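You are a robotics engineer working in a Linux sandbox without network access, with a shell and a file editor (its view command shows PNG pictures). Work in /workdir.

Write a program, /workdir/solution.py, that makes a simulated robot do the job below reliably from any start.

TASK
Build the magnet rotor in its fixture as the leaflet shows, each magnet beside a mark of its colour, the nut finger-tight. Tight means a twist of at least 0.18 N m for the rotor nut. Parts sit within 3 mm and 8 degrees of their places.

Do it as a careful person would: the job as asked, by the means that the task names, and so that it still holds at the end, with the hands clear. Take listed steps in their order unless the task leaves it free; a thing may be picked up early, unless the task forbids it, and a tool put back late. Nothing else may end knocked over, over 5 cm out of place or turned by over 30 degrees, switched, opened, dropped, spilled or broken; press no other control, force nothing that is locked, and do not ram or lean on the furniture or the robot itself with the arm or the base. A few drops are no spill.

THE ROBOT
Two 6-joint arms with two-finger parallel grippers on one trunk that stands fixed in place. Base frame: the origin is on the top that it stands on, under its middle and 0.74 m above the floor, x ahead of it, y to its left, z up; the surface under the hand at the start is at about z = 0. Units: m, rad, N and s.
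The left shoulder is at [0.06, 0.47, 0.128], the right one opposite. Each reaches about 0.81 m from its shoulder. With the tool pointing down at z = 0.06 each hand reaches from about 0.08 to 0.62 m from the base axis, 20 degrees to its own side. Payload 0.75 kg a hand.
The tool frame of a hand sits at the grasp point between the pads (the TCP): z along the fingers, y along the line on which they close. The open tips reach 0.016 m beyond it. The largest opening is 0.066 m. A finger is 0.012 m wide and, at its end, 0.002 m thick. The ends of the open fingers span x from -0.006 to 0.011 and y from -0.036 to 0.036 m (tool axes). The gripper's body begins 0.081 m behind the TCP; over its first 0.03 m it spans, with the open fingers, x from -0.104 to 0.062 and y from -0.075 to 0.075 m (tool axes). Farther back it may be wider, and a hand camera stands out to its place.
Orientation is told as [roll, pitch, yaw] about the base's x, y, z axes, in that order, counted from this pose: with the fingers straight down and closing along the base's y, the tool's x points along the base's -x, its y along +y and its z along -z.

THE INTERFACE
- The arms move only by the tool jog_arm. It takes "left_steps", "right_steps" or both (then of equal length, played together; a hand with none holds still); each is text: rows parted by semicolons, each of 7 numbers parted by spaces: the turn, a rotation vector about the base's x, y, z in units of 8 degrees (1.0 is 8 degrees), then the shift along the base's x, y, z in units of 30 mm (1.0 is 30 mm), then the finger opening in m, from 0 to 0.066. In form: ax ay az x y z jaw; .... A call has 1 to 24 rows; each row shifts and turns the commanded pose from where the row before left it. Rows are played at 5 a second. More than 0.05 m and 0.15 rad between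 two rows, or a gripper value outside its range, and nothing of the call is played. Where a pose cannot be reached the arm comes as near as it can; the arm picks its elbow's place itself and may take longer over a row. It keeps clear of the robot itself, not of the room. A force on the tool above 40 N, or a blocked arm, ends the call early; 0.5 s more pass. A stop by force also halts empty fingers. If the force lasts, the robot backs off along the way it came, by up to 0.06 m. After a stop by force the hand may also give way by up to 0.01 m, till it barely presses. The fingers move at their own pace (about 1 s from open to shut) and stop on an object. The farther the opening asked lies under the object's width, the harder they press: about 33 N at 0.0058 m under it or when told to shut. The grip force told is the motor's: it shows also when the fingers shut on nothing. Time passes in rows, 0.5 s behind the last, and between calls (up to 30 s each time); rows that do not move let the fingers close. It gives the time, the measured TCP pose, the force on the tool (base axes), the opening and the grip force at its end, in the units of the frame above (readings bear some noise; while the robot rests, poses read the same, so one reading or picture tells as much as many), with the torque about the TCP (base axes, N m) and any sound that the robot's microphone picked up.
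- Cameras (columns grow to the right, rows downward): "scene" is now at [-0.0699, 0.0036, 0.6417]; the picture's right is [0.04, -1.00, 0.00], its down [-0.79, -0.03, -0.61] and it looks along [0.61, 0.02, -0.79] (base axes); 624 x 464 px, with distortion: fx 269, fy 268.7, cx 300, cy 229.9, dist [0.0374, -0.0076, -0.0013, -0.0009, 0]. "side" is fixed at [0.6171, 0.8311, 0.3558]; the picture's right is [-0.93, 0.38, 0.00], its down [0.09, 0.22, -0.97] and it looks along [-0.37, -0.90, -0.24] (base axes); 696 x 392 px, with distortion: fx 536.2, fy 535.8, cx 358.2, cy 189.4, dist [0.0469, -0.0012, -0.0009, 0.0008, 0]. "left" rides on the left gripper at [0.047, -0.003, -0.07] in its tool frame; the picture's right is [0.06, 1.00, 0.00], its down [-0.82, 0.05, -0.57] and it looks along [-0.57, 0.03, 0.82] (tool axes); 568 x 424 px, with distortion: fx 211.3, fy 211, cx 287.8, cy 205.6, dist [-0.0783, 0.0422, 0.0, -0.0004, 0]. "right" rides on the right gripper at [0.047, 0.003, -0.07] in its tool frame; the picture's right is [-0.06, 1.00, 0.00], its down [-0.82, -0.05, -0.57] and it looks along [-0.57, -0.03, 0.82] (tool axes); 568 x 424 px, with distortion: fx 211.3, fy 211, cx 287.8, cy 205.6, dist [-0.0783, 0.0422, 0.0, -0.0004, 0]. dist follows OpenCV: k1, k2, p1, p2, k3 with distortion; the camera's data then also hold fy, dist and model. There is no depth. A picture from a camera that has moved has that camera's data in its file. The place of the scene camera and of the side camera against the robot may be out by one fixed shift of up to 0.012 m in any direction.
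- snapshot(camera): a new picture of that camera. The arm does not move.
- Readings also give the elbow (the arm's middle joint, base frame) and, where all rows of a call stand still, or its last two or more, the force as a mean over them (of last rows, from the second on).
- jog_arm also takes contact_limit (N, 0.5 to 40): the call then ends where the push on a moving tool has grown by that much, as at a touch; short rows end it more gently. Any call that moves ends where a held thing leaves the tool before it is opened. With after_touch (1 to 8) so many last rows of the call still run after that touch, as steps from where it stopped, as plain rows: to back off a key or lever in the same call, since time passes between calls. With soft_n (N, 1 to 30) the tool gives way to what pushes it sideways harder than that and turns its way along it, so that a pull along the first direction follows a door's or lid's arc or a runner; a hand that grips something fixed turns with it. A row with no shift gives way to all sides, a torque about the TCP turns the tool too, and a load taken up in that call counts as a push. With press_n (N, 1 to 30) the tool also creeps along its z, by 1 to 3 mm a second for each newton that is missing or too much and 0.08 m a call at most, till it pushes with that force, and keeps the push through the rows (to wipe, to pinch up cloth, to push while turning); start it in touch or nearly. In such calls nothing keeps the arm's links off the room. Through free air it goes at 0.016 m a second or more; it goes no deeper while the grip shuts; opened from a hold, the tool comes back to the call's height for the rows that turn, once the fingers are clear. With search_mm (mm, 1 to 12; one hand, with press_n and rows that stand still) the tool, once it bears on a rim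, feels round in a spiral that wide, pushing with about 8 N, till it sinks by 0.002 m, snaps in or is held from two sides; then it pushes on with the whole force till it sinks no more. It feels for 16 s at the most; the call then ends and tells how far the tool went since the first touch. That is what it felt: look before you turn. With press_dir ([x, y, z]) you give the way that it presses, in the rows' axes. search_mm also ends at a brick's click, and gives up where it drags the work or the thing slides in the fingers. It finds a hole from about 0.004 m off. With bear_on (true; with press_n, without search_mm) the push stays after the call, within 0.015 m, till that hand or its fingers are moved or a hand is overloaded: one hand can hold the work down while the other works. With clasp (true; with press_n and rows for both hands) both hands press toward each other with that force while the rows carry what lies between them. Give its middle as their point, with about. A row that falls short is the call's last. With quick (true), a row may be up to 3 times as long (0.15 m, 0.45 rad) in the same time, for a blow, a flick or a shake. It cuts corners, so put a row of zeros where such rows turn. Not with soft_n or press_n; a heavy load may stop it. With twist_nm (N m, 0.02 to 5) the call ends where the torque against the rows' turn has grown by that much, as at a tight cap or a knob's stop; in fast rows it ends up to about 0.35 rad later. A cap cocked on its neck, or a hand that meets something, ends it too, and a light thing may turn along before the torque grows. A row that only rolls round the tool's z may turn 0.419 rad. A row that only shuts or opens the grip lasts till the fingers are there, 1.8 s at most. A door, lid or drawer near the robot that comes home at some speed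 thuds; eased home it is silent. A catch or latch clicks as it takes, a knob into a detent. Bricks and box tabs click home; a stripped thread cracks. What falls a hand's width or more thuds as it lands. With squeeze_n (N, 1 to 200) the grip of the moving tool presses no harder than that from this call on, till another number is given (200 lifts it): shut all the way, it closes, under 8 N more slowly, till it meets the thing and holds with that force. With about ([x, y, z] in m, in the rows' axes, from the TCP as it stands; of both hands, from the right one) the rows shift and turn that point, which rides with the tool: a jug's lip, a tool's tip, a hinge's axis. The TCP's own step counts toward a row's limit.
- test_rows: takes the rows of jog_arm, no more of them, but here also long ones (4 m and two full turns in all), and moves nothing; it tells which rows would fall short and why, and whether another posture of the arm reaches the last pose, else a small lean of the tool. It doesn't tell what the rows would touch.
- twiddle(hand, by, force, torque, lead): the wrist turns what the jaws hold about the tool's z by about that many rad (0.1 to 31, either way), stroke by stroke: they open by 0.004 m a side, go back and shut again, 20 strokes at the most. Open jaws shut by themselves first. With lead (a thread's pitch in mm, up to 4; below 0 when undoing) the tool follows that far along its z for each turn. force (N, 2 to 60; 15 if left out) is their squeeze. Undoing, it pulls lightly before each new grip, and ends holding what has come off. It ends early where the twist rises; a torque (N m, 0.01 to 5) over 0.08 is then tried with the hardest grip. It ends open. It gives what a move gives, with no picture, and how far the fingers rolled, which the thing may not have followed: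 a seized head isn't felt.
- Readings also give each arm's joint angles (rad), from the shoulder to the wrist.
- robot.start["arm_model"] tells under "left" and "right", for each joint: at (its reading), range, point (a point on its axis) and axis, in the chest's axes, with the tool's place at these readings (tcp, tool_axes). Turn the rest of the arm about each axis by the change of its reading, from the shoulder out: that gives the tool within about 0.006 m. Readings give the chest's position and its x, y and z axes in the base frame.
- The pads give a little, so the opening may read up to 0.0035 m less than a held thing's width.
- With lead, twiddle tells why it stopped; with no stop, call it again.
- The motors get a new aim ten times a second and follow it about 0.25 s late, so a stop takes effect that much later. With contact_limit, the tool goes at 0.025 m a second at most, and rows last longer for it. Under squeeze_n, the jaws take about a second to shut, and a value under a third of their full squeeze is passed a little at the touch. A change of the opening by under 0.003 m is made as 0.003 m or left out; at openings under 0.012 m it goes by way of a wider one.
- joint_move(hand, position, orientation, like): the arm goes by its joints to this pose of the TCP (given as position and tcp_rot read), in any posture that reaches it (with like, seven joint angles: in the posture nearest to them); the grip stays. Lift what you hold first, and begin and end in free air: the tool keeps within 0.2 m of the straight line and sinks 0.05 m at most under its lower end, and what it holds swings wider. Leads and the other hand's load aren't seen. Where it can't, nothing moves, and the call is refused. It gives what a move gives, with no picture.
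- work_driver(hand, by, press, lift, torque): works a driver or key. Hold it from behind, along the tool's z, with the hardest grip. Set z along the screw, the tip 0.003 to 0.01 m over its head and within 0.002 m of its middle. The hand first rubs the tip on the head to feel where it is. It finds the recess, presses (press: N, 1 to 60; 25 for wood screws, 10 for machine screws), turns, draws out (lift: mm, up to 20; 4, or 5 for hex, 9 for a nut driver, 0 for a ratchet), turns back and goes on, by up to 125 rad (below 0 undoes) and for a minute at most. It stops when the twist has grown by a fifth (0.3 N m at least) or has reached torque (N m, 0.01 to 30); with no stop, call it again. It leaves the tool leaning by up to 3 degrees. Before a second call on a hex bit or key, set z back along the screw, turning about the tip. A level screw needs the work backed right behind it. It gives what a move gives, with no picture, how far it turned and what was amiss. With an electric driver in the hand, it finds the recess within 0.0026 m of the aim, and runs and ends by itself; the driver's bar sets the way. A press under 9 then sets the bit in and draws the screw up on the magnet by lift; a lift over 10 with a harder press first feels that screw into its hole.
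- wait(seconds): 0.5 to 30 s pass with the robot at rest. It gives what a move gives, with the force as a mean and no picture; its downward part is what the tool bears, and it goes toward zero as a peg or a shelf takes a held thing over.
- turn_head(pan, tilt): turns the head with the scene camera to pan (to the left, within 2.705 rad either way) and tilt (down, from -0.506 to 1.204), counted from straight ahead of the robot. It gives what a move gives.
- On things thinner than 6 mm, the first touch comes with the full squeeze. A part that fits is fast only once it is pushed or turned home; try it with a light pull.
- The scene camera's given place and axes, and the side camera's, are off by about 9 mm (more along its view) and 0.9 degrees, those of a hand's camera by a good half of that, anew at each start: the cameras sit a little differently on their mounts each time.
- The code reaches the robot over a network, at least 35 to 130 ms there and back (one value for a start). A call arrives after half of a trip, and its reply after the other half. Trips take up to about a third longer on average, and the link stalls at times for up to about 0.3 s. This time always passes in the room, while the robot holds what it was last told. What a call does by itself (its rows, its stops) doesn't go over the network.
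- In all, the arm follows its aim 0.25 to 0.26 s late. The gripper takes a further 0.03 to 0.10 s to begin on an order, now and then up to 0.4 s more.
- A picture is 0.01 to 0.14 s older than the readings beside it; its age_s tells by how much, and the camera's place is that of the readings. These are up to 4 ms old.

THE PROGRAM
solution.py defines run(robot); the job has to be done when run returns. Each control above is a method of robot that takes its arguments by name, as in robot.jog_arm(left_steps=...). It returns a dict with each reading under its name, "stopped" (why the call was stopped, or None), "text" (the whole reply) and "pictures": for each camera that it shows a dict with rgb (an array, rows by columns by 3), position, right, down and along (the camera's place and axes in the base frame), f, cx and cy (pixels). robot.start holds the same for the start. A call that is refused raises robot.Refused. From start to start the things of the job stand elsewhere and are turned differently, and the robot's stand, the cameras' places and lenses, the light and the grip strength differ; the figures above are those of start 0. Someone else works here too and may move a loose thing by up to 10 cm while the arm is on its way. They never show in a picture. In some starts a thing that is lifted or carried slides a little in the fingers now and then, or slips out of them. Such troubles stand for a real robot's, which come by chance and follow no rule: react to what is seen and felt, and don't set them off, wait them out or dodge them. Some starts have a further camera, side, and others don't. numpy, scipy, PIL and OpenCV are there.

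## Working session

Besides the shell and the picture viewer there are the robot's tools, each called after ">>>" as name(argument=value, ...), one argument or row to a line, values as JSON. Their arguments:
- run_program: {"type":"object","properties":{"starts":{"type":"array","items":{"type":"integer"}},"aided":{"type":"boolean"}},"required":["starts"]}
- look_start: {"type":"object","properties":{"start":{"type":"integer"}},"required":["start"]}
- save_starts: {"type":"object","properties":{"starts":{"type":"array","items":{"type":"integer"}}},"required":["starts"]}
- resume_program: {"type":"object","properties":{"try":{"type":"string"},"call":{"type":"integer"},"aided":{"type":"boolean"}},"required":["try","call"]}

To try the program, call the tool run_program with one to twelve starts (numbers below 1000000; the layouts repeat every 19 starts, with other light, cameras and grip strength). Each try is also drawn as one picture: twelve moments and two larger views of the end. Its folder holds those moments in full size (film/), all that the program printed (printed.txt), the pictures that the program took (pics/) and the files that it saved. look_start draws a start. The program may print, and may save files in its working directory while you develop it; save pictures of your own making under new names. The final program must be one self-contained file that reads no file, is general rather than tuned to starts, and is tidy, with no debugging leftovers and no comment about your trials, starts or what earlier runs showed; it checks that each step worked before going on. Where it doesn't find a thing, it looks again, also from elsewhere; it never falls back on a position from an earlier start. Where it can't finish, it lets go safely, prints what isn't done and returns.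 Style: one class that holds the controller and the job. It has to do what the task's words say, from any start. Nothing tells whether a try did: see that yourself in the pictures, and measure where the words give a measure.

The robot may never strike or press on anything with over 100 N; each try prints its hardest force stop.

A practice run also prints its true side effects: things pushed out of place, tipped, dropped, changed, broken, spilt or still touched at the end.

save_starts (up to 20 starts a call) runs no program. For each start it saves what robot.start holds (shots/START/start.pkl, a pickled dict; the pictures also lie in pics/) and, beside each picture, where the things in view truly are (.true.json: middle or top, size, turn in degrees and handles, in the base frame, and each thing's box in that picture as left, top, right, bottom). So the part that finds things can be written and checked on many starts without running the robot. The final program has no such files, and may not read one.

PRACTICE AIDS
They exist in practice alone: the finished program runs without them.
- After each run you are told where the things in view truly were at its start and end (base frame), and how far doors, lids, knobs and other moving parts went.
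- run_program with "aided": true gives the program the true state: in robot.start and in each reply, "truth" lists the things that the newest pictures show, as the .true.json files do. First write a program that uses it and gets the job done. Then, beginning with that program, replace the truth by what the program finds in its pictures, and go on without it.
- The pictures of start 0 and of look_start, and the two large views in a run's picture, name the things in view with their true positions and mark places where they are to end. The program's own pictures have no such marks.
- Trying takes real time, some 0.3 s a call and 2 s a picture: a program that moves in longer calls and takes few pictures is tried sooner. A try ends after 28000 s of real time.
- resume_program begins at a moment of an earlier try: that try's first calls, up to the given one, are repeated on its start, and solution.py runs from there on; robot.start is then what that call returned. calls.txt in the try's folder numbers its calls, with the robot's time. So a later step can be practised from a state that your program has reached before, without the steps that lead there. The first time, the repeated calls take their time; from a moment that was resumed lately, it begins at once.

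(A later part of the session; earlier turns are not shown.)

View /workdir/v/a.png

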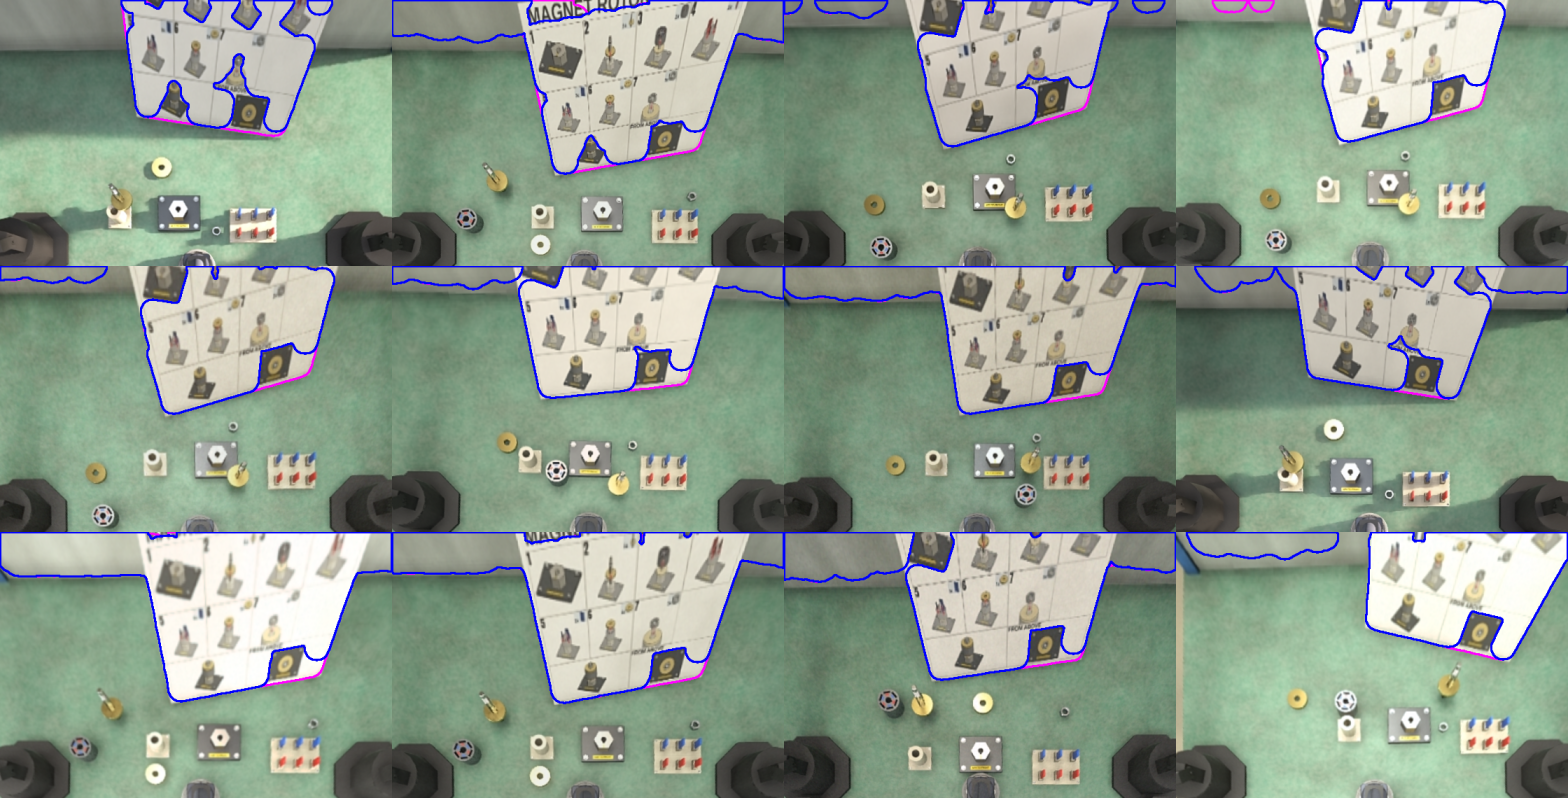

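```bash
cd /workdir && wc -l src/*.py && cat src/c_search.py
```

```text
    81 src/a_geom.py
   218 src/b_vision.py
   481 src/c_models.py
   106 src/c_search.py
   273 src/d_arm.py
   823 src/e_job.py
  1982 total


# ---------------------------------------------------------------- coarse search over the whole table

CELL = 0.002
CELLS = np.stack(np.meshgrid(np.arange(-0.2, 0.76, CELL), np.arange(-0.56, 0.56, CELL), [0.0], indexing="ij"), -1)[:, :, 0]


def plan(view, height):
    """The picture laid out on a level plane, as maps from 0 to 1 of what each cell looks like."""
    pixels = project(view, CELLS + height * Z)
    seen = in_sight(view, pixels) & (apply(inverse(view.pose), CELLS + height * Z)[..., 2] > 0.05)
    red, green, blue = np.moveaxis(np.log(sample(view.image, pixels) + 12), -1, 0)
    table = seen & (green - red > 0.12) & (green > blue - 0.05)
    if table.sum() < 500:
        table = seen | ~seen
    warm, light = red - green - np.median((red - green)[table]), green - np.median(green[table])
    yellow = (red + green) / 2 - blue - np.median(((red + green) / 2 - blue)[table])
    maps = dict(thing=(warm - 0.05) / 0.13, light=light / 2 + 0.5, yellow=(yellow - 0.05) / 0.25,
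                glare=(red - 5.35) / 0.15, red=(red - green - 0.25) / 0.25, blue=(blue - green - 0.15) / 0.2)
    return SimpleNamespace(**{name: (np.clip(cells, 0, 1) * seen).astype(np.float32) for name, cells in maps.items()})


def band(cells, inner, outer):
    """For each cell, the mean of a map between two distances from it."""
    steps = np.arange(-int(outer / CELL), int(outer / CELL) + 1) * CELL
    distance = np.hypot(steps[:, None], steps)
    kernel = ((distance >= inner) & (distance <= outer)).astype(np.float32)
    return cv2.filter2D(cells, -1, kernel / kernel.sum())


def patch(cells, half_x, half_y, x=0.0, y=0.0):
    """For each cell, the mean of a map over an oblong at some offset from it."""
    means = cv2.blur(cells, (2 * round(half_y / CELL) + 1, 2 * round(half_x / CELL) + 1))
    return np.roll(means, (-round(x / CELL), -round(y / CELL)), (0, 1))


def likeness(view, name):
    """For each cell, how much the picture looks as if the named thing stood there."""
    if name == "fixture":
        top = plan(view, PLATE_TOP)
        ends = np.minimum(*(patch(top.thing * (1 - top.light), 0.025, 0.008, 0, side * 0.048) for side in (1, -1)))
        label = patch(top.yellow * top.thing, 0.003, 0.024, -0.038) - patch(top.yellow, 0.003, 0.024, -0.026)
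        return np.minimum(2 * ends, 1) * (label + 0.3) * (1.1 - band(top.thing, 0.08, 0.09))
    if name == "tray":
        top = plan(view, 0.036)
        return np.minimum(patch(top.red, 0.01, 0.05, -0.026), patch(top.blue, 0.01, 0.05, 0.026)) * 4
    if name in COLOURS:
        return band(getattr(plan(view, 0.025), name), 0, 0.006)
    if name == "stand":
        foot, top = plan(view, 0.005), plan(view, STAND_TOP)
        hole = band(top.light, 0.011, 0.016) - band(top.light, 0, 0.005)
        return (patch(foot.thing * np.minimum(2.2 * foot.light, 1), 0.028, 0.028) - band(foot.thing, 0.05, 0.06)
                - band(foot.yellow, 0, 0.028) + 2 * np.minimum(hole, 0.3))
    if name == "nut":
        top = plan(view, NUT_HEIGHT)
        hole = band(top.light, 0.008, 0.011) - band(top.light, 0, 0.004)
        return (band(top.thing, 0.007, 0.012) - 1.5 * band(top.thing, 0.017, 0.023) - band(top.yellow, 0, 0.012)
                + 2 * np.minimum(hole, 0.3) - 0.2)
    top = plan(view, {"shaft": COLLAR_TOP, "core": CORE_HEIGHT, "ring": RING_HEIGHT}[name])
    body, brass = np.maximum(top.thing, top.blue), top.thing * np.maximum(top.yellow, top.glare)
    disc = band(body, 0.012, 0.027) - band(body, 0.032, 0.038)
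    if name == "core":
        slots = band(top.light, 0.025, 0.028) + band(top.light, 0.011, 0.016) - 2 * band(top.light, 0.019, 0.023)
        hole = band(top.light, 0.011, 0.016) - band(top.light, 0, 0.005)
        return disc - band(brass, 0.018, 0.024) + np.minimum(2 * slots, 0.2) + np.minimum(2 * hole, 0.2) - 0.2
    disc = (disc + band(brass, 0.013, 0.026) - band(brass, 0.031, 0.036)) / 2
    if name == "ring":
        return disc * (0.7 + 0.3 * np.minimum(6 * (band(top.light, 0.012, 0.018) - band(top.light, 0, 0.005)), 1))
    thread = plan(view, 0.105)
    return disc * (0.7 + 0.3 * band(thread.thing * (1 - np.maximum(thread.yellow, thread.glare)), 0, 0.005))


def oddity(view, radius, leaflet):
    """For each cell, how much anything of about some radius, other than the leaflet, stands out from the table."""
    eye, height = view.pose[:3, 3], 0.9 * radius
    behind = eye + (CELLS + height * Z - eye) * eye[2] / (eye[2] - height)
    thing = plan(view, height).thing * (leaflet[cell_of(behind)] > 0.006)
    return (band(thing, 0, 0.43 * radius) + band(thing, 0, 0.86 * radius)) / 2 - 2 * band(thing, 2.1 * radius, 2.5 * radius)


def leaflet_distance(view):
    """For each cell, how far it lies outside the stretch of table that the standing leaflet covers."""
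    top = plan(view, 0.0)
    paper = (cv2.blur(top.thing * (top.light > 0.42) * (CELLS[..., 0] > 0.2), (5, 5)) > 0.5).astype(np.uint8)
    paper = cv2.morphologyEx(paper, cv2.MORPH_OPEN, np.ones((7, 7), np.uint8))
    outlines = cv2.findContours(paper, cv2.RETR_EXTERNAL, cv2.CHAIN_APPROX_SIMPLE)[0]
    large = [outline for outline in outlines if cv2.contourArea(outline) * CELL ** 2 > 0.012]
    paper = cv2.drawContours(np.zeros_like(paper), large, -1, 1, cv2.FILLED)
    paper = cv2.morphologyEx(paper, cv2.MORPH_OPEN, cv2.getStructuringElement(cv2.MORPH_ELLIPSE, (35, 35)))
    outside, inside = (np.minimum(cv2.distanceTransform(cells, cv2.DIST_L2, 5), 500) for cells in (1 - paper, paper))
    return (outside - inside) * CELL - 0.008


def cell_of(points):
    index = np.clip(np.round((points - CELLS[0, 0])[..., :2] / CELL), 0, np.array(CELLS.shape[:2]) - 1)
    return tuple(np.moveaxis(index.astype(int), -1, 0))


def peaks(scores, count, least):
    """The best places on a map of scores, each with its score."""
    scores, places = scores.copy(), []
    while len(places) < count and scores.max() > least:
        places.append((CELLS[np.unravel_index(scores.argmax(), scores.shape)], scores.max()))
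        scores[norm(CELLS - places[-1][0]) < 0.03] = 0
    return places
```

```bash
cd /workdir && cat src/e_job.py
```

```text
    def sight(self, arm, model, guess, span, cover=(), level=0.0, least=0.5, **options):
        """The pose of a thing that stands near a guess, or None where it does not show.

        Where it is known to stand upright at some level, the sighting also corrects the arm's errors."""
        self.view = hide(self.look(arm), *cover)
        seen, quality = locate(self.view, model, guess, span)
        if level is None:
            return seen if quality > least and seen[2, 2] > np.cos(25 * DEG) else None
        if quality < least or seen[2, 2] < np.cos(9 * DEG) or abs(seen[2, 3] - level) > 0.02:
            return None
        return self.learn_errors(arm, self.view, seen, level, **options)

    # ------------------------------------------------------------ knowing the table
    # Places are kept as the scene camera gives them; each arm has its own shift against that.

    def shift(self, arm):
        return self.fixture_pose(arm)[:3, 3] - self.places["fixture"]

    def overviews(self):
        """Pictures of the whole table: from the head at several angles, then from the hands."""
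        for arm in self.arms:
            self.park(arm)
        for pan, tilt in ((0.0, 1.1), (0.4, 1.0), (-0.4, 1.0)):
            self.note(self.robot.turn_head(pan=pan, tilt=tilt))
            yield to_view(self.robot.snapshot(camera="scene")["pictures"]["scene"])
        for arm in self.arms:
            side = np.sign(arm.chain.points[1, 1])
            self.glide(arm, tool_pose([0.18, side * 0.26, 0.26], -side * 0.9))
            view = self.look(arm)
            self.park(arm)
            if "fixture" in self.places:
                view.pose = pose(-self.shift(arm)) @ view.pose
            yield view

    def find_station(self):
        for view in self.overviews():
            self.leaflet = leaflet_distance(view)
            found = [peaks(likeness(view, name) * (self.leaflet > 0), 1, least)
                     for name, least in (("fixture", 0.62), ("tray", 0.25))]
            if all(found):
                self.places["fixture"], self.places["tray"] = (best[0][0] for best in found)
                for arm in self.arms:
                    arm.errors[12:14] = self.places["fixture"][:2]
                return
        raise Trouble("the fixture and the magnet tray are not in sight")

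    def prospects(self, view, name, lost):
        """The likeliest places of a part on the bench. A lost one may be whatever is not accounted for."""
        if name in COLOURS:
            tray = np.vstack([slab(-0.04, 0.04, 0.052, z) for z in (0.015, 0.05)]) + self.places["tray"]
            homes = [drum(0.035, 0.05, 0.1) + self.places["fixture"]] + [tray] * bool(self.pockets[name])
            scores = likeness(hide(view, *homes), name)
        else:
            scores = likeness(view, name)
            for other, half in (("fixture", (0.04, 0.05)), ("tray", (0.045, 0.065)), ("stand", (0.02, 0.02))):
                if other in self.places:
                    scores *= (np.abs(CELLS - self.places[other])[..., :2] > half).any(-1)
            if lost:
                view = hide(view, *(block_points(*block) for block in self.blocks([name])))
                scores = np.max([scores, likeness(view, name), 0.7 * oddity(view, PARTS[name].radius, self.leaflet)], 0)
        around = CELLS - self.places["fixture"]
        scores = scores * (self.leaflet > 0) * (norm(around) < 0.5) * (around[..., 0] < 0.34) * (CELLS[..., 0] > -0.1)
        for (x, y, _), radius in [((0, 0, 0), 0.06)] + [(arm.chain.points[1], 0.11) for arm in self.arms]:
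            scores[np.hypot(np.maximum(CELLS[..., 0] - x, 0), CELLS[..., 1] - y) < radius] = 0
        for other, place in self.wrong:
            scores[norm(CELLS - place) < 0.02 * (other == name)] *= 0.6
        return peaks(scores, 3, 0.33)

    def survey(self, wanted):
        """Finds the loose parts anew, and goes on looking until the wanted one is among them or in the tray."""
        names = [name for name in ("shaft", "core", "ring", "nut") if name not in self.mounted]
        names += [wanted] * (wanted in COLOURS)
        for view in self.overviews():
            sought = names + ["stand"] * ("stand" not in self.places)
            options = [self.prospects(view, name, name == wanted and self.mishaps) + [(None, 0.0)] for name in sought]
            apart = (choice for choice in product(*options)
                     if all(a is None or b is None or norm(a - b) > 0.033 for (a, _), (b, _) in combinations(choice, 2)))
            for name, (place, _) in zip(sought, max(apart, key=lambda choice: sum(score for _, score in choice))):
                self.places.pop(name, None)
                if place is not None:
                    self.places[name] = place
            if wanted in self.places or self.pockets.get(wanted):
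                return
        self.wrong = []
        if wanted in COLOURS:
            self.pockets[wanted] = tray_pockets(wanted)
        raise Trouble(f"the {wanted} is not in sight")

    def blocks(self, skip):
        """The things on the table as upright blocks: x, y, half length, half width, rounding and top."""
        shapes = {"fixture": [(0, 0, 0.05, 0.06, 0.001, 0.012), (0, 0, 0, 0, 0.026, BOSS_TOP)],
                  "tray": [(0, 0, 0.048, 0.066, 0.004, 0.007)],
                  "stand": [(0, 0, 0.03, 0.03, 0.005, 0.007), (0, 0, 0, 0, 0.024, STAND_TOP)]}
        shapes.update({name: [(0, 0, 0, 0, item.radius + 0.005, item.height)] for name, item in PARTS.items()})
        for colour in COLOURS:
            shapes["tray"] += [(x, y, 0.005, 0.011, 0.003, TRAY_TOP + POCKET) for x, y, _ in tray_pockets(colour)]
            shapes["tray"] += [(x, y, 0.005, 0.009, 0.003, 0.047) for x, y, _ in self.pockets[colour]]
        shapes["rotor"] = [(0, 0, 0, 0, norm(solid[0, :2]), PARTS[name].seat + solid[:, 2].max())
                           for name in set(self.mounted) - set(skip) for solid in PARTS[name].solids]
        places = {**self.places, "rotor": self.places["fixture"]}
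        return np.array([np.r_[places[name], 0, 0, 0] + shape for name in places.keys() - skip for shape in shapes[name]])

    def clearance(self, arm, points, skip=()):
        body = [(0, 0, 0, 0, 0.045, 0.09), (-0.015, 0, 0, 0, 0.02, 0.7)]
        body += [(*other.chain.points[1, :2], 0, 0, 0.085, 0.2) for other in self.arms]
        blocks = np.vstack([body, self.blocks(skip) + np.r_[self.shift(arm), 0, 0, 0]])
        beside = norm(np.maximum(np.abs(points[:, None, :2] - blocks[:, :2]) - blocks[:, 2:4], 0)) - blocks[:, 4]
        leaning_back = points - self.shift(arm) - points[:, 2:] * X * np.tan(LEAFLET_LEAN)
        return min(np.maximum(beside, points[:, 2:] - blocks[:, 5]).min(),
                   np.maximum(self.leaflet[cell_of(leaning_back)], points[:, 2] - 0.28).min())

    # ------------------------------------------------------------ getting about

    def comfort(self, arm, tools, opening, skip=()):
        """How good some poses of a hand are: None if out of reach, else mostly their clearance."""
        joints = [solve(arm.chain, tool) for tool in tools]
        if not all(within_reach(arm.chain, angles) for angles in joints):
            return None
        if tools[0][2, 2] > -0.8 and min(angles[4] for angles in joints) < 0.35:  # a straight wrist flips over
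            return None
        room = self.clearance(arm, np.vstack([apply(tool, hand_points(opening)) for tool in tools]), skip)
        stretch = max(0.0, 1.0 - min(angles[2] for angles in joints))
        refusals = sum(norm(gap(tools[0], barred) * [1, 1, 0, 0.2, 0.2, 0.2]) < 0.04 for barred in arm.barred)
        return room, min(4 * room - 0.018, room, 0.02) - 0.001 * abs(joints[0][5]) - 0.025 * stretch - 0.1 * refusals

    def room(self, arm, tools, opening, skip=()):
        """The clearance of some poses of a hand, or 0 if they are out of reach."""
        return (self.comfort(arm, tools, opening, skip) or [0.0])[0]

    def travel(self, arm, goal, skip=()):
        """Goes up to the goal's height at least, over to it by a way that is clear, and down."""
        start = self.tool(arm)
        if start[2, 3] < goal[2, 3] - 0.005:
            self.rise(arm, goal[2, 3])
            start = self.tool(arm)
        points = hand_points(arm.jaw)
        if arm.load:
            points = np.vstack([points, *(apply(arm.held, solid) for solid in PARTS[arm.load].solids)])
        over = at_height(goal, self.highest(arm, goal, start[2, 3]))
        aside = pose([0.2, 0.5 * arm.chain.points[1, 1], max(start[2, 3], goal[2, 3])])
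        back = (start[:3, 3] - goal[:3, 3]) * [1, 1, 0]
        ways = [[pose(0.08 * back / norm(back)) @ over] * int(norm(back) > 0.12)]
        ways += [[pose(0.06 * bearing(angle * DEG)) @ over] for angle in range(0, 360, 60)]
        ways += [[pose(aside[:3, 3], frame[:3, :3]) for frame in (start, goal)] + way for way in ways]
        best, room = [], -1.0
        for way in ways:
            track = [arm.joints + arm.errors[:6]]
            if all(within_reach(arm.chain, solve(arm.chain, frame)) for frame in way):
                for frame in way + [over]:
                    track += list(self.track(arm, track[-1], frame, 0.012)[1:])
                rooms = [self.clearance(arm, apply(forward(arm.chain, joints)[0], points), skip) for joints in track]
                enough = min(0.012, rooms[0], rooms[-1]) - 0.002
                if min(rooms) > room:
                    best, room = way, min(rooms)
                if room >= enough:
                    break
        for frame in best:
            self.glide(arm, frame)
        self.glide(arm, over, pace=0.02)
        if over[2, 3] > goal[2, 3] + 0.005:
            self.glide(arm, goal, pace=0.02)

    def highest(self, arm, frame, height):
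        """The greatest height up to a given one at which a pose is within reach."""
        while height > frame[2, 3] and not within_reach(arm.chain, solve(arm.chain, at_height(frame, height))):
            height -= 0.004
        return max(height, frame[2, 3])

    def rise(self, arm, height, pace=0.015, **options):
        tool = self.tool(arm)
        self.glide(arm, at_height(tool, self.highest(arm, tool, height)), pace, **options)

    def park(self, arm):
        goal = parking(arm.chain)
        if norm(gap(self.tool(arm), goal)[:3]) > 0.03:
            if self.leaflet is None or "fixture" not in self.places:
                self.glide(arm, goal)
            else:
                self.travel(arm, at_height(goal, 0.19))
                self.glide(arm, goal)

    def hover(self, arm, tool):
        return at_height(tool, self.highest(arm, tool, HOVER))

    def vantage(self, arm, tool):
        """Where to look from at what lies under a pose of the tool: for a leaning hand farther back, and after each
        mishap a little elsewhere."""
        back = -0.1 * tool[:3, 2] * [1, 1, 0]
        for aside in (0.025 * bearing(2.4 * self.mishaps) * bool(self.mishaps), 0.0):
            spot = self.hover(arm, pose(back + aside) @ tool)
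            if self.room(arm, [spot], OPEN) > 0.008:
                return spot
        return self.hover(arm, tool)

    def take_turn(self, arm):
        """Sends the other arm out of the way. An arm's first turn starts with a far and a near look at the fixture."""
        self.park(self.arms[arm is self.arms[0]])
        if arm.knows_fixture:
            return
        arm.jaw = OPEN
        toward = heading(self.places["fixture"] - arm.chain.points[1])
        for height, yaw, least, span in ((HOVER, 0.5 * toward, 0.015, 70), (0.13, 0.0, 0.0, 15)):
            spots = (tool_pose(self.fixture_pose(arm)[:3, 3] - back * bearing(toward) + height * Z, yaw)
                     for back in np.arange(least, 0.3, 0.01))
            spot = next(spot for spot in spots if within_reach(arm.chain, solve(arm.chain, pose(0.02 * Z) @ spot)))
            if not arm.knows_fixture or self.clearance(arm, apply(spot, hand_points(OPEN))) > 0.01:
                self.travel(arm, spot if arm.knows_fixture else self.vantage(arm, spot))
                self.sight_fixture(arm, span)
                arm.knows_fixture = True

    def load_solids(self, arm):
        return [apply(self.tool(arm) @ arm.held, solid) for solid in PARTS[arm.load].solids] if arm.load else []

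    def sight_fixture(self, arm, span=25, spared=()):
        for span in (span, span + 25):
            seen = self.sight(arm, partial(rotor_edges, built=self.mounted, spared=spared), self.fixture_pose(arm), span,
                              self.load_solids(arm), known=IN_PLACE)
            if seen is not None:
                return seen
        raise Trouble(f"the {arm.side} hand does not see the fixture")

    # ------------------------------------------------------------ planning

    def seat_of(self, arm, name, slot):
        """Where a part belongs, as far as it is known without a new look."""
        return self.fixture_pose(arm) @ pose(PARTS[name].seat * Z) @ in_slot(slot)

    def carry_height(self, name):
        """How high a part's foot is carried."""
        return {"shaft": CARRY, "red": 0.110, "blue": 0.110}.get(name, 0.143)

    def plan_mounting(self, arm, name, held, seat):
        """The best way round for a held part on its seat, as merit and pose, or None."""
        item, options = PARTS[name], []
        for angle in item.turns:
            turned = seat @ turn(angle * Z)
            tools = [at_height(turned, height) @ inverse(held) for height in (item.seat + item.stop, self.carry_height(name))]
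            rating = self.comfort(arm, tools, item.width + 0.004, ("fixture", *PARTS))
            if rating and rating[0] > 0:
                options.append((rating[1], turned))
        return max(options, key=lambda option: option[0], default=None)

    def plan_grips(self, arm, name, where, leans=(0.0,), skip=()):
        """The ways in which an arm can take a part, as merit, room, and the part's pose in the hand."""
        item, options = PARTS[name], []
        for lean, yaw in product(leans, item.grips):
            held = inverse(grip_pose(item, yaw, lean))
            tool = where @ inverse(held)
            rating = self.comfort(arm, [tool, at_height(tool, max(HOVER - 0.02, tool[2, 3]))], approach_opening(item.width),
                                  (name, *skip))
            if rating:
                askew = {"shaft": abs(yaw), "nut": 2 * abs(np.sin(3 * yaw))}.get(name, 0.0)
                options.append((rating[1] - 0.015 * abs(lean) - 0.004 * askew - 0.1 * abs(tool[2, 1]), rating[0], held))
        return sorted(options, key=lambda option: -option[0])

    def plan_direct(self, arm, name, where, slot, skip=()):
        """The best grip with which an arm can both take a part and mount it, as merit and pose, or None."""
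        options, seat = [], self.seat_of(arm, name, slot)
        for merit, room, held in self.plan_grips(arm, name, where, skip=skip):
            key_in_view = name != "shaft" or held[0, 0] < -0.7
< truncated lines 262-506 >
... * [1, 1, 0] - self.shift(arm), heading(where[:3, 0])

    def close_in(self, arm, name, where, held, level):
        """Brings the open fingers just over a standing part by sight. Returns its pose, or None if it is gone."""
        item = PARTS[name]
        above = 0.004 if name == "shaft" else item.height - item.tips + 0.006
        if name != "shaft":
            self.travel(arm, self.hover(arm, where @ inverse(held)))
        arm.jaw = approach_opening(item.width)
        self.settle(arm, pose((above + 0.01) * Z) @ where, held, pace=0.02)
        where = self.sight_standing(arm, name, where, 10, level)
        if where is None:
            return None
        self.glide(arm, pose(above * Z) @ where @ inverse(held), pace=0.003)
        return self.sight_standing(arm, name, where, 10, level)

    def grasp(self, arm, name, where, held):
        """Sinks the open fingers around a part and shuts them on it."""
        self.sink(arm, where, held, 0.008, 0.004)
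        if self.sink(arm, where, held)[2] < 0.004:
            self.grip(arm, 0.0)
        if not -0.004 < arm.width - grip_width(name, held) < 0.005 or arm.width < 0.002:
            raise Trouble(f"the fingers did not close on the {name}")
        arm.load, arm.source, arm.held = name, where, inverse(self.tool(arm)) @ where
        arm.held[1, 3] = held[1, 3]

    def lift(self, arm):
        self.glide(arm, pose(0.025 * Z) @ self.tool(arm), pace=0.005)
        self.check_load(arm, True)

    def check_load(self, arm, fresh=False):
        """Checks that the part is still held, and sees how it sits in the fingers now."""
        name, item = arm.load, PARTS[arm.load]
        view, tool = self.look(arm), self.tool(arm)
        if arm.width < max(grip_width(name, arm.held) - 0.005, 0.002):
            arm.load = None
            raise Trouble(f"the {name} has slipped out of the fingers")
        if arm.held[2, 2] > -0.8:  # taken lying
            return
        before = tool @ arm.held
        if name in COLOURS:
            doubt = np.array([0.001, 0.0004, 0.002, 0.01, 0.05, 0.01])
            seen, quality = slid_magnet(view, before, name)
            seen, outline = fit(view, item.edges, seen, doubt, (2, 1.5))
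            change = np.abs(gap(np.eye(4), inverse(before) @ seen))
            slight = not fresh and (change < [0.0007, 0.0005, 0.0022, 0.04, 0.05, 0.04]).all()
            if slight or outline < fit(view, item.edges, before, 0.2 * doubt, (2, 1.5))[1] - 0.2:
                seen = before
        else:
            seen, quality = slid_part(view, tool, arm.held, name)
        if quality < 0.5:
            return
        if name == "shaft":
            angle, shown = key_turn([(view, seen)])
            seen = seen @ turn(angle * Z * (shown and abs(wrap(angle)) > 9 * DEG))
        arm.held = inverse(tool) @ seen

    def let_go(self, arm):
        tool = self.tool(arm)
        self.ease(arm)
        self.grip(arm, release_opening(arm.width))
        arm.load = None
        self.glide(arm, pose(0.012 * Z) @ tool, pace=0.004, free=False)
        self.glide(arm, at_height(tool, self.highest(arm, tool, max(HOVER, tool[2, 3] + 0.012))), pace=0.015)

    def put_down(self, arm, slot):
        """Sets the held part down on a free spot. Returns its pose there."""
        where = self.plan_spot(arm, slot)
        self.travel(arm, pose(CARRY * Z) @ where @ inverse(arm.held))
        self.check_load(arm)
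        self.settle(arm, pose(0.02 * Z) @ where, arm.held, 0.003, 0.015)
        self.check_load(arm)
        self.glide(arm, pose(0.009 * Z) @ where @ inverse(arm.held), pace=0.003)
        self.sink(arm, where, arm.held, -0.018, gain=0.2)
        where = at_height(self.tool(arm) @ arm.held, where[2, 3])
        self.remember(arm, arm.load, upright(where))
        self.let_go(arm)
        self.post = None
        return where

    def sight_seat(self, arm, name, slot):
        if slot is None:
            return self.sight_fixture(arm) @ pose(PARTS[name].seat * Z)
        return self.sight_core(arm) @ in_slot(slot)

    def sight_core(self, arm):
        """The mounted core's pose."""
        level = PARTS["core"].seat
        cover = self.load_solids(arm) + [apply(self.fixture_pose(arm), drum(0.0085, 0.098, 0.13))]
        for span in (20, 45):
            seen = self.sight(arm, partial(core_edges, filled=self.slots), self.fixture_pose(arm) @ pose(level * Z),
                              span, cover, level, known=ON_AXIS)
            if seen is not None:
                return seen
        raise Trouble("the core does not show on the shaft")

    def mount(self, arm, slot):
        """Carries the held part to the rotor and fits it."""
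        name, item = arm.load, PARTS[arm.load]
        rough = self.seat_of(arm, name, slot)
        plan = self.plan_mounting(arm, name, arm.held, rough)
        if plan is None:
            raise Trouble(f"the {name} cannot be mounted as it is held")
        way_round, seat = inverse(rough) @ plan[1], plan[1]
        self.travel(arm, at_height(seat, self.carry_height(name)) @ inverse(arm.held))
        self.post = arm, seat @ inverse(arm.held)
        if name == "shaft":
            self.check_load(arm)
        for attempt in range(8):
            self.settle(arm, pose((item.mouth + 0.013) * Z) @ seat, arm.held)
            for last in (False, True):
                self.check_load(arm)
                seat = self.sight_seat(arm, name, slot) @ way_round
                if not last:
                    self.glide(arm, pose((item.mouth + 0.008) * Z) @ seat @ inverse(arm.held), pace=0.003)
            miss = self.sink(arm, seat, arm.held, item.mouth + 0.002)
            if norm(miss[:2]) > item.aim * (1 + 0.15 * attempt):
                continue
            rolls = np.radians([6, 12, 18] if len(item.turns) == 1 else [3])
            miss = self.sink(arm, seat, arm.held, max(item.mouth - 0.006, item.stop), rolls=rolls)
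            if miss[2] < item.mouth - 0.004:
                miss = self.sink(arm, seat, arm.held, item.stop, 0.004, 0.2, 8.0, rolls)
            if miss[2] < item.enough:
                return
            self.glide(arm, pose((item.mouth + 0.013 - miss[2]) * Z) @ self.tool(arm), pace=0.005, free=False)
        raise Trouble(f"the {name} does not go in")

    def roll_range(self, arm):
        """How far back and how far on the hand can turn where it is, as clockwise angles of its last joint."""
        ends = []
        for step in (-0.1, 0.1):
            joints = arm.joints + arm.errors[:6]
            while True:
                following = joints + step * arm.chain.sense * LAST_JOINT
                points = apply(forward(arm.chain, following)[0], hand_points(0.04))
                if abs(following[5]) > 2.85 or self.clearance(arm, points, PARTS) < 0.012:
                    break
                joints = following
            ends.append(arm.chain.sense * (joints[5] - arm.errors[5]))
        return ends

    def tighten(self, arm):
        """Runs the nut down in strokes, each with a new grip on its flats, until it takes the twist."""
        item, flat = PARTS["nut"], 60 * DEG
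        held = inverse(tool_pose((0.0035 + TIPS) * Z, 0.0))
        first, last = self.roll_range(arm)
        arm.load, heights = None, []
        while len(heights) < 8 or heights[-1] < heights[-7] - 0.001:
            self.ease(arm)
            self.grip(arm, approach_opening(item.width))
            self.roll(arm, -flat * np.floor((arm.chain.sense * arm.joints[5] - first) / flat + 0.1))
            seen, height = self.sight_fitted(arm, "nut", None)
            if seen is None:
                raise Trouble("the nut does not show on the shaft")
            heights.append(height)
            askew, seated = wrap(gap(seen, self.tool(arm) @ held)[5], flat), height < HOME
            if seated and abs(askew) > 7 * DEG:
                self.roll(arm, askew)
            nut = pose(seen[:3, 3]) @ turn(heading((self.tool(arm) @ held)[:3, 0]) * Z)
            for _ in range(8):
                miss = gap(self.tool(arm) @ held, nut)[:3]
                if norm(miss * [1, 1, 0.6]) < 0.001:
                    break
                self.nudge(arm, held, np.r_[np.clip(0.6 * miss, -0.002, 0.002), 0, 0, 0])
            self.grip(arm, 0.0)
            if arm.width > item.width - 0.004:
                met = not self.roll(arm, last - arm.chain.sense * arm.joints[5], twist_nm=0.2)
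                if met and seated and self.twist_nut(arm) > TIGHT:
                    self.tight = True
                    self.centre_rotor(arm)
                    return
        raise Trouble("the nut does not run down")

    def twist_nut(self, arm):
        """Twists the nut hard, but not so hard that it forces the fingers apart. Returns a twist read twice."""
        width, twists = arm.width, [0.0, 0.0]
        while len(twists) < 20 and twists[-1] < 1.5 * TIGHT and arm.width < width + 0.0005:
            self.roll(arm, 0.02)
            twists.append(arm.twist)
        return sorted(twists)[-2]

    def centre_rotor(self, arm):
        """Tightening has turned the rotor to the end of its key's play. This takes it back to the middle."""
        start = arm.joints[5]
        for _ in range(16):
            if abs(arm.joints[5] - start) > KEY_PLAY or arm.twist < -0.15:
                return
            self.roll(arm, -0.015)

    # ------------------------------------------------------------ checking

    def sight_fitted(self, arm, name, slot):
        """The pose of a part on the rotor and its height over its seat, both None where it does not show there."""
        if slot is None:
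            rotor = self.sight_fixture(arm, spared=[name])
            seen = fit_on_shaft(self.view, rotor, name)
            return seen, None if seen is None else (inverse(rotor) @ seen)[2, 3] - PARTS[name].seat
        seat = self.sight_core(arm) @ in_slot(slot)
        height = magnet_height(self.view, seat, name)
        return None if height is None else seat @ pose(height * Z), height

    def inspect(self, name, slot):
        """Looks for a part from where a hand last brought it over the rotor, then from either side of that."""
        arm, tool = self.post
        self.take_turn(arm)
        self.grip(arm, OPEN)
        for aside in (0.0, 0.7, -0.7):
            spot = self.hover(arm, tool @ turn(aside * Z))
            if aside and self.room(arm, [spot], OPEN) < 0.005:
                continue
            if norm(gap(self.tool(arm), spot) * [1, 1, 1, 0, 0, 0.1]) > 0.025:
                self.travel(arm, spot)
            seen, height = self.sight_fitted(arm, name, slot)
            if seen is not None:
                return seen, height
        return None, None

    def regrip(self, name, where):
        """Takes hold again of a part that sits on the rotor."""
        arm, item = self.post[0], PARTS[name]
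        held = min((inverse(grip_pose(item, yaw, 0.0)) for yaw in item.grips),
                   key=lambda grip: norm(gap(self.post[1], where @ inverse(grip))[3:]))
        self.grip(arm, release_opening(item.width))
        self.settle(arm, pose(0.025 * Z) @ upright(where), held)
        self.misled = True  # until the fingers bear the sighting out
        self.grasp(arm, name, upright(where), held)
        self.misled = False
        return arm

    # ------------------------------------------------------------ the job

    def fetch(self, name, slot):
        """Gets a part into a hand that can mount it, by way of the table if need be."""
        for _ in range(4):
            if slot is None or (name not in self.places and (self.mishaps or not self.pockets[name])):
                self.survey(name)
            arm = self.pick_loose(name, slot) if name in self.places else self.pick_magnet(name, slot)
            if arm:
                return arm
            for arm in self.arms:
                if arm.load:
                    self.put_down(arm, slot)
        raise Trouble(f"the {name} cannot be held so that it can be mounted")

    def free_hands(self, slot):
        """Lifts the hands clear, and stands a part that is still held on the table."""
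        for arm in self.arms:
            if not arm.jaw and not arm.load:
                self.let_go(arm)
            cornered = arm.adrift and len(arm.barred) > 1 and norm(gap(*arm.barred[-2:])[:3]) < 0.05
            if cornered and not arm.load and self.tool(arm)[2, 3] > 0.12:  # it gets away from the body by its joints
                arm.aim = solve(arm.chain, parking(arm.chain))
            elif self.tool(arm)[2, 3] < HOVER - 0.015 or arm.load or arm.adrift:
                self.rise(arm, HOVER + 0.025, 0.008, free=False)
            if arm.adrift:
                self.renew_aim(arm)
            if arm.load:
                self.put_down(arm, slot)

    def advance(self, name, slot):
        """Does what a part needs next, from wherever it is now. Returns True once it is seen to be home."""
        self.free_hands(slot)
        seen, height = self.inspect(name, slot) if self.post and not self.misled else (None, None)
        self.misled = False
        if seen is None:
            arm = self.fetch(name, slot)
            self.mount(arm, slot)
        elif height < (HOME if slot is None else 0.008) and (self.tight or name != "nut"):
            self.mounted.append(name)
            self.slots += [slot] * (slot is not None)
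            self.post, self.mishaps, self.raisings = None, 0, 0
            return True
        else:
            arm = self.regrip(name, seen)
            if name != "nut":
                raise Trouble(f"the {name} did not go home")
        if name == "nut":
            self.tighten(arm)
        self.let_go(arm)
        return False

    def get_ready(self):
        for arm in self.arms:
            self.park(arm)
            self.calibrate_camera(arm)
        self.find_station()
        return True

    def withdraw(self):
        self.free_hands(None)
        for arm in self.arms:
            self.park(arm)
        return True

    def persist(self, tries, action, *arguments):
        """Repeats an action until it reports success. Returns whether it did."""
        for _ in range(tries):
            try:
                if action(*arguments):
                    return True
            except (Trouble, self.robot.Refused) as trouble:
                print(f"Trouble: {trouble}")
                self.mishaps += 1
        return False

    def build(self):
        if self.persist(3, self.get_ready):
            for name, slot in STEPS:
                if not self.persist(16, self.advance, name, slot):
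                    break
        if not self.persist(4, self.withdraw):
            print("Not done: drawing the hands back.")
        left = [name + " magnet" * (name in COLOURS) for name, _ in STEPS[len(self.mounted):]]
        print(f"Not done: fitting the {', '.join(left)}." if left else "The rotor is built and its nut is tight.")


def run(robot):
    RotorBuilder(robot).build()
```

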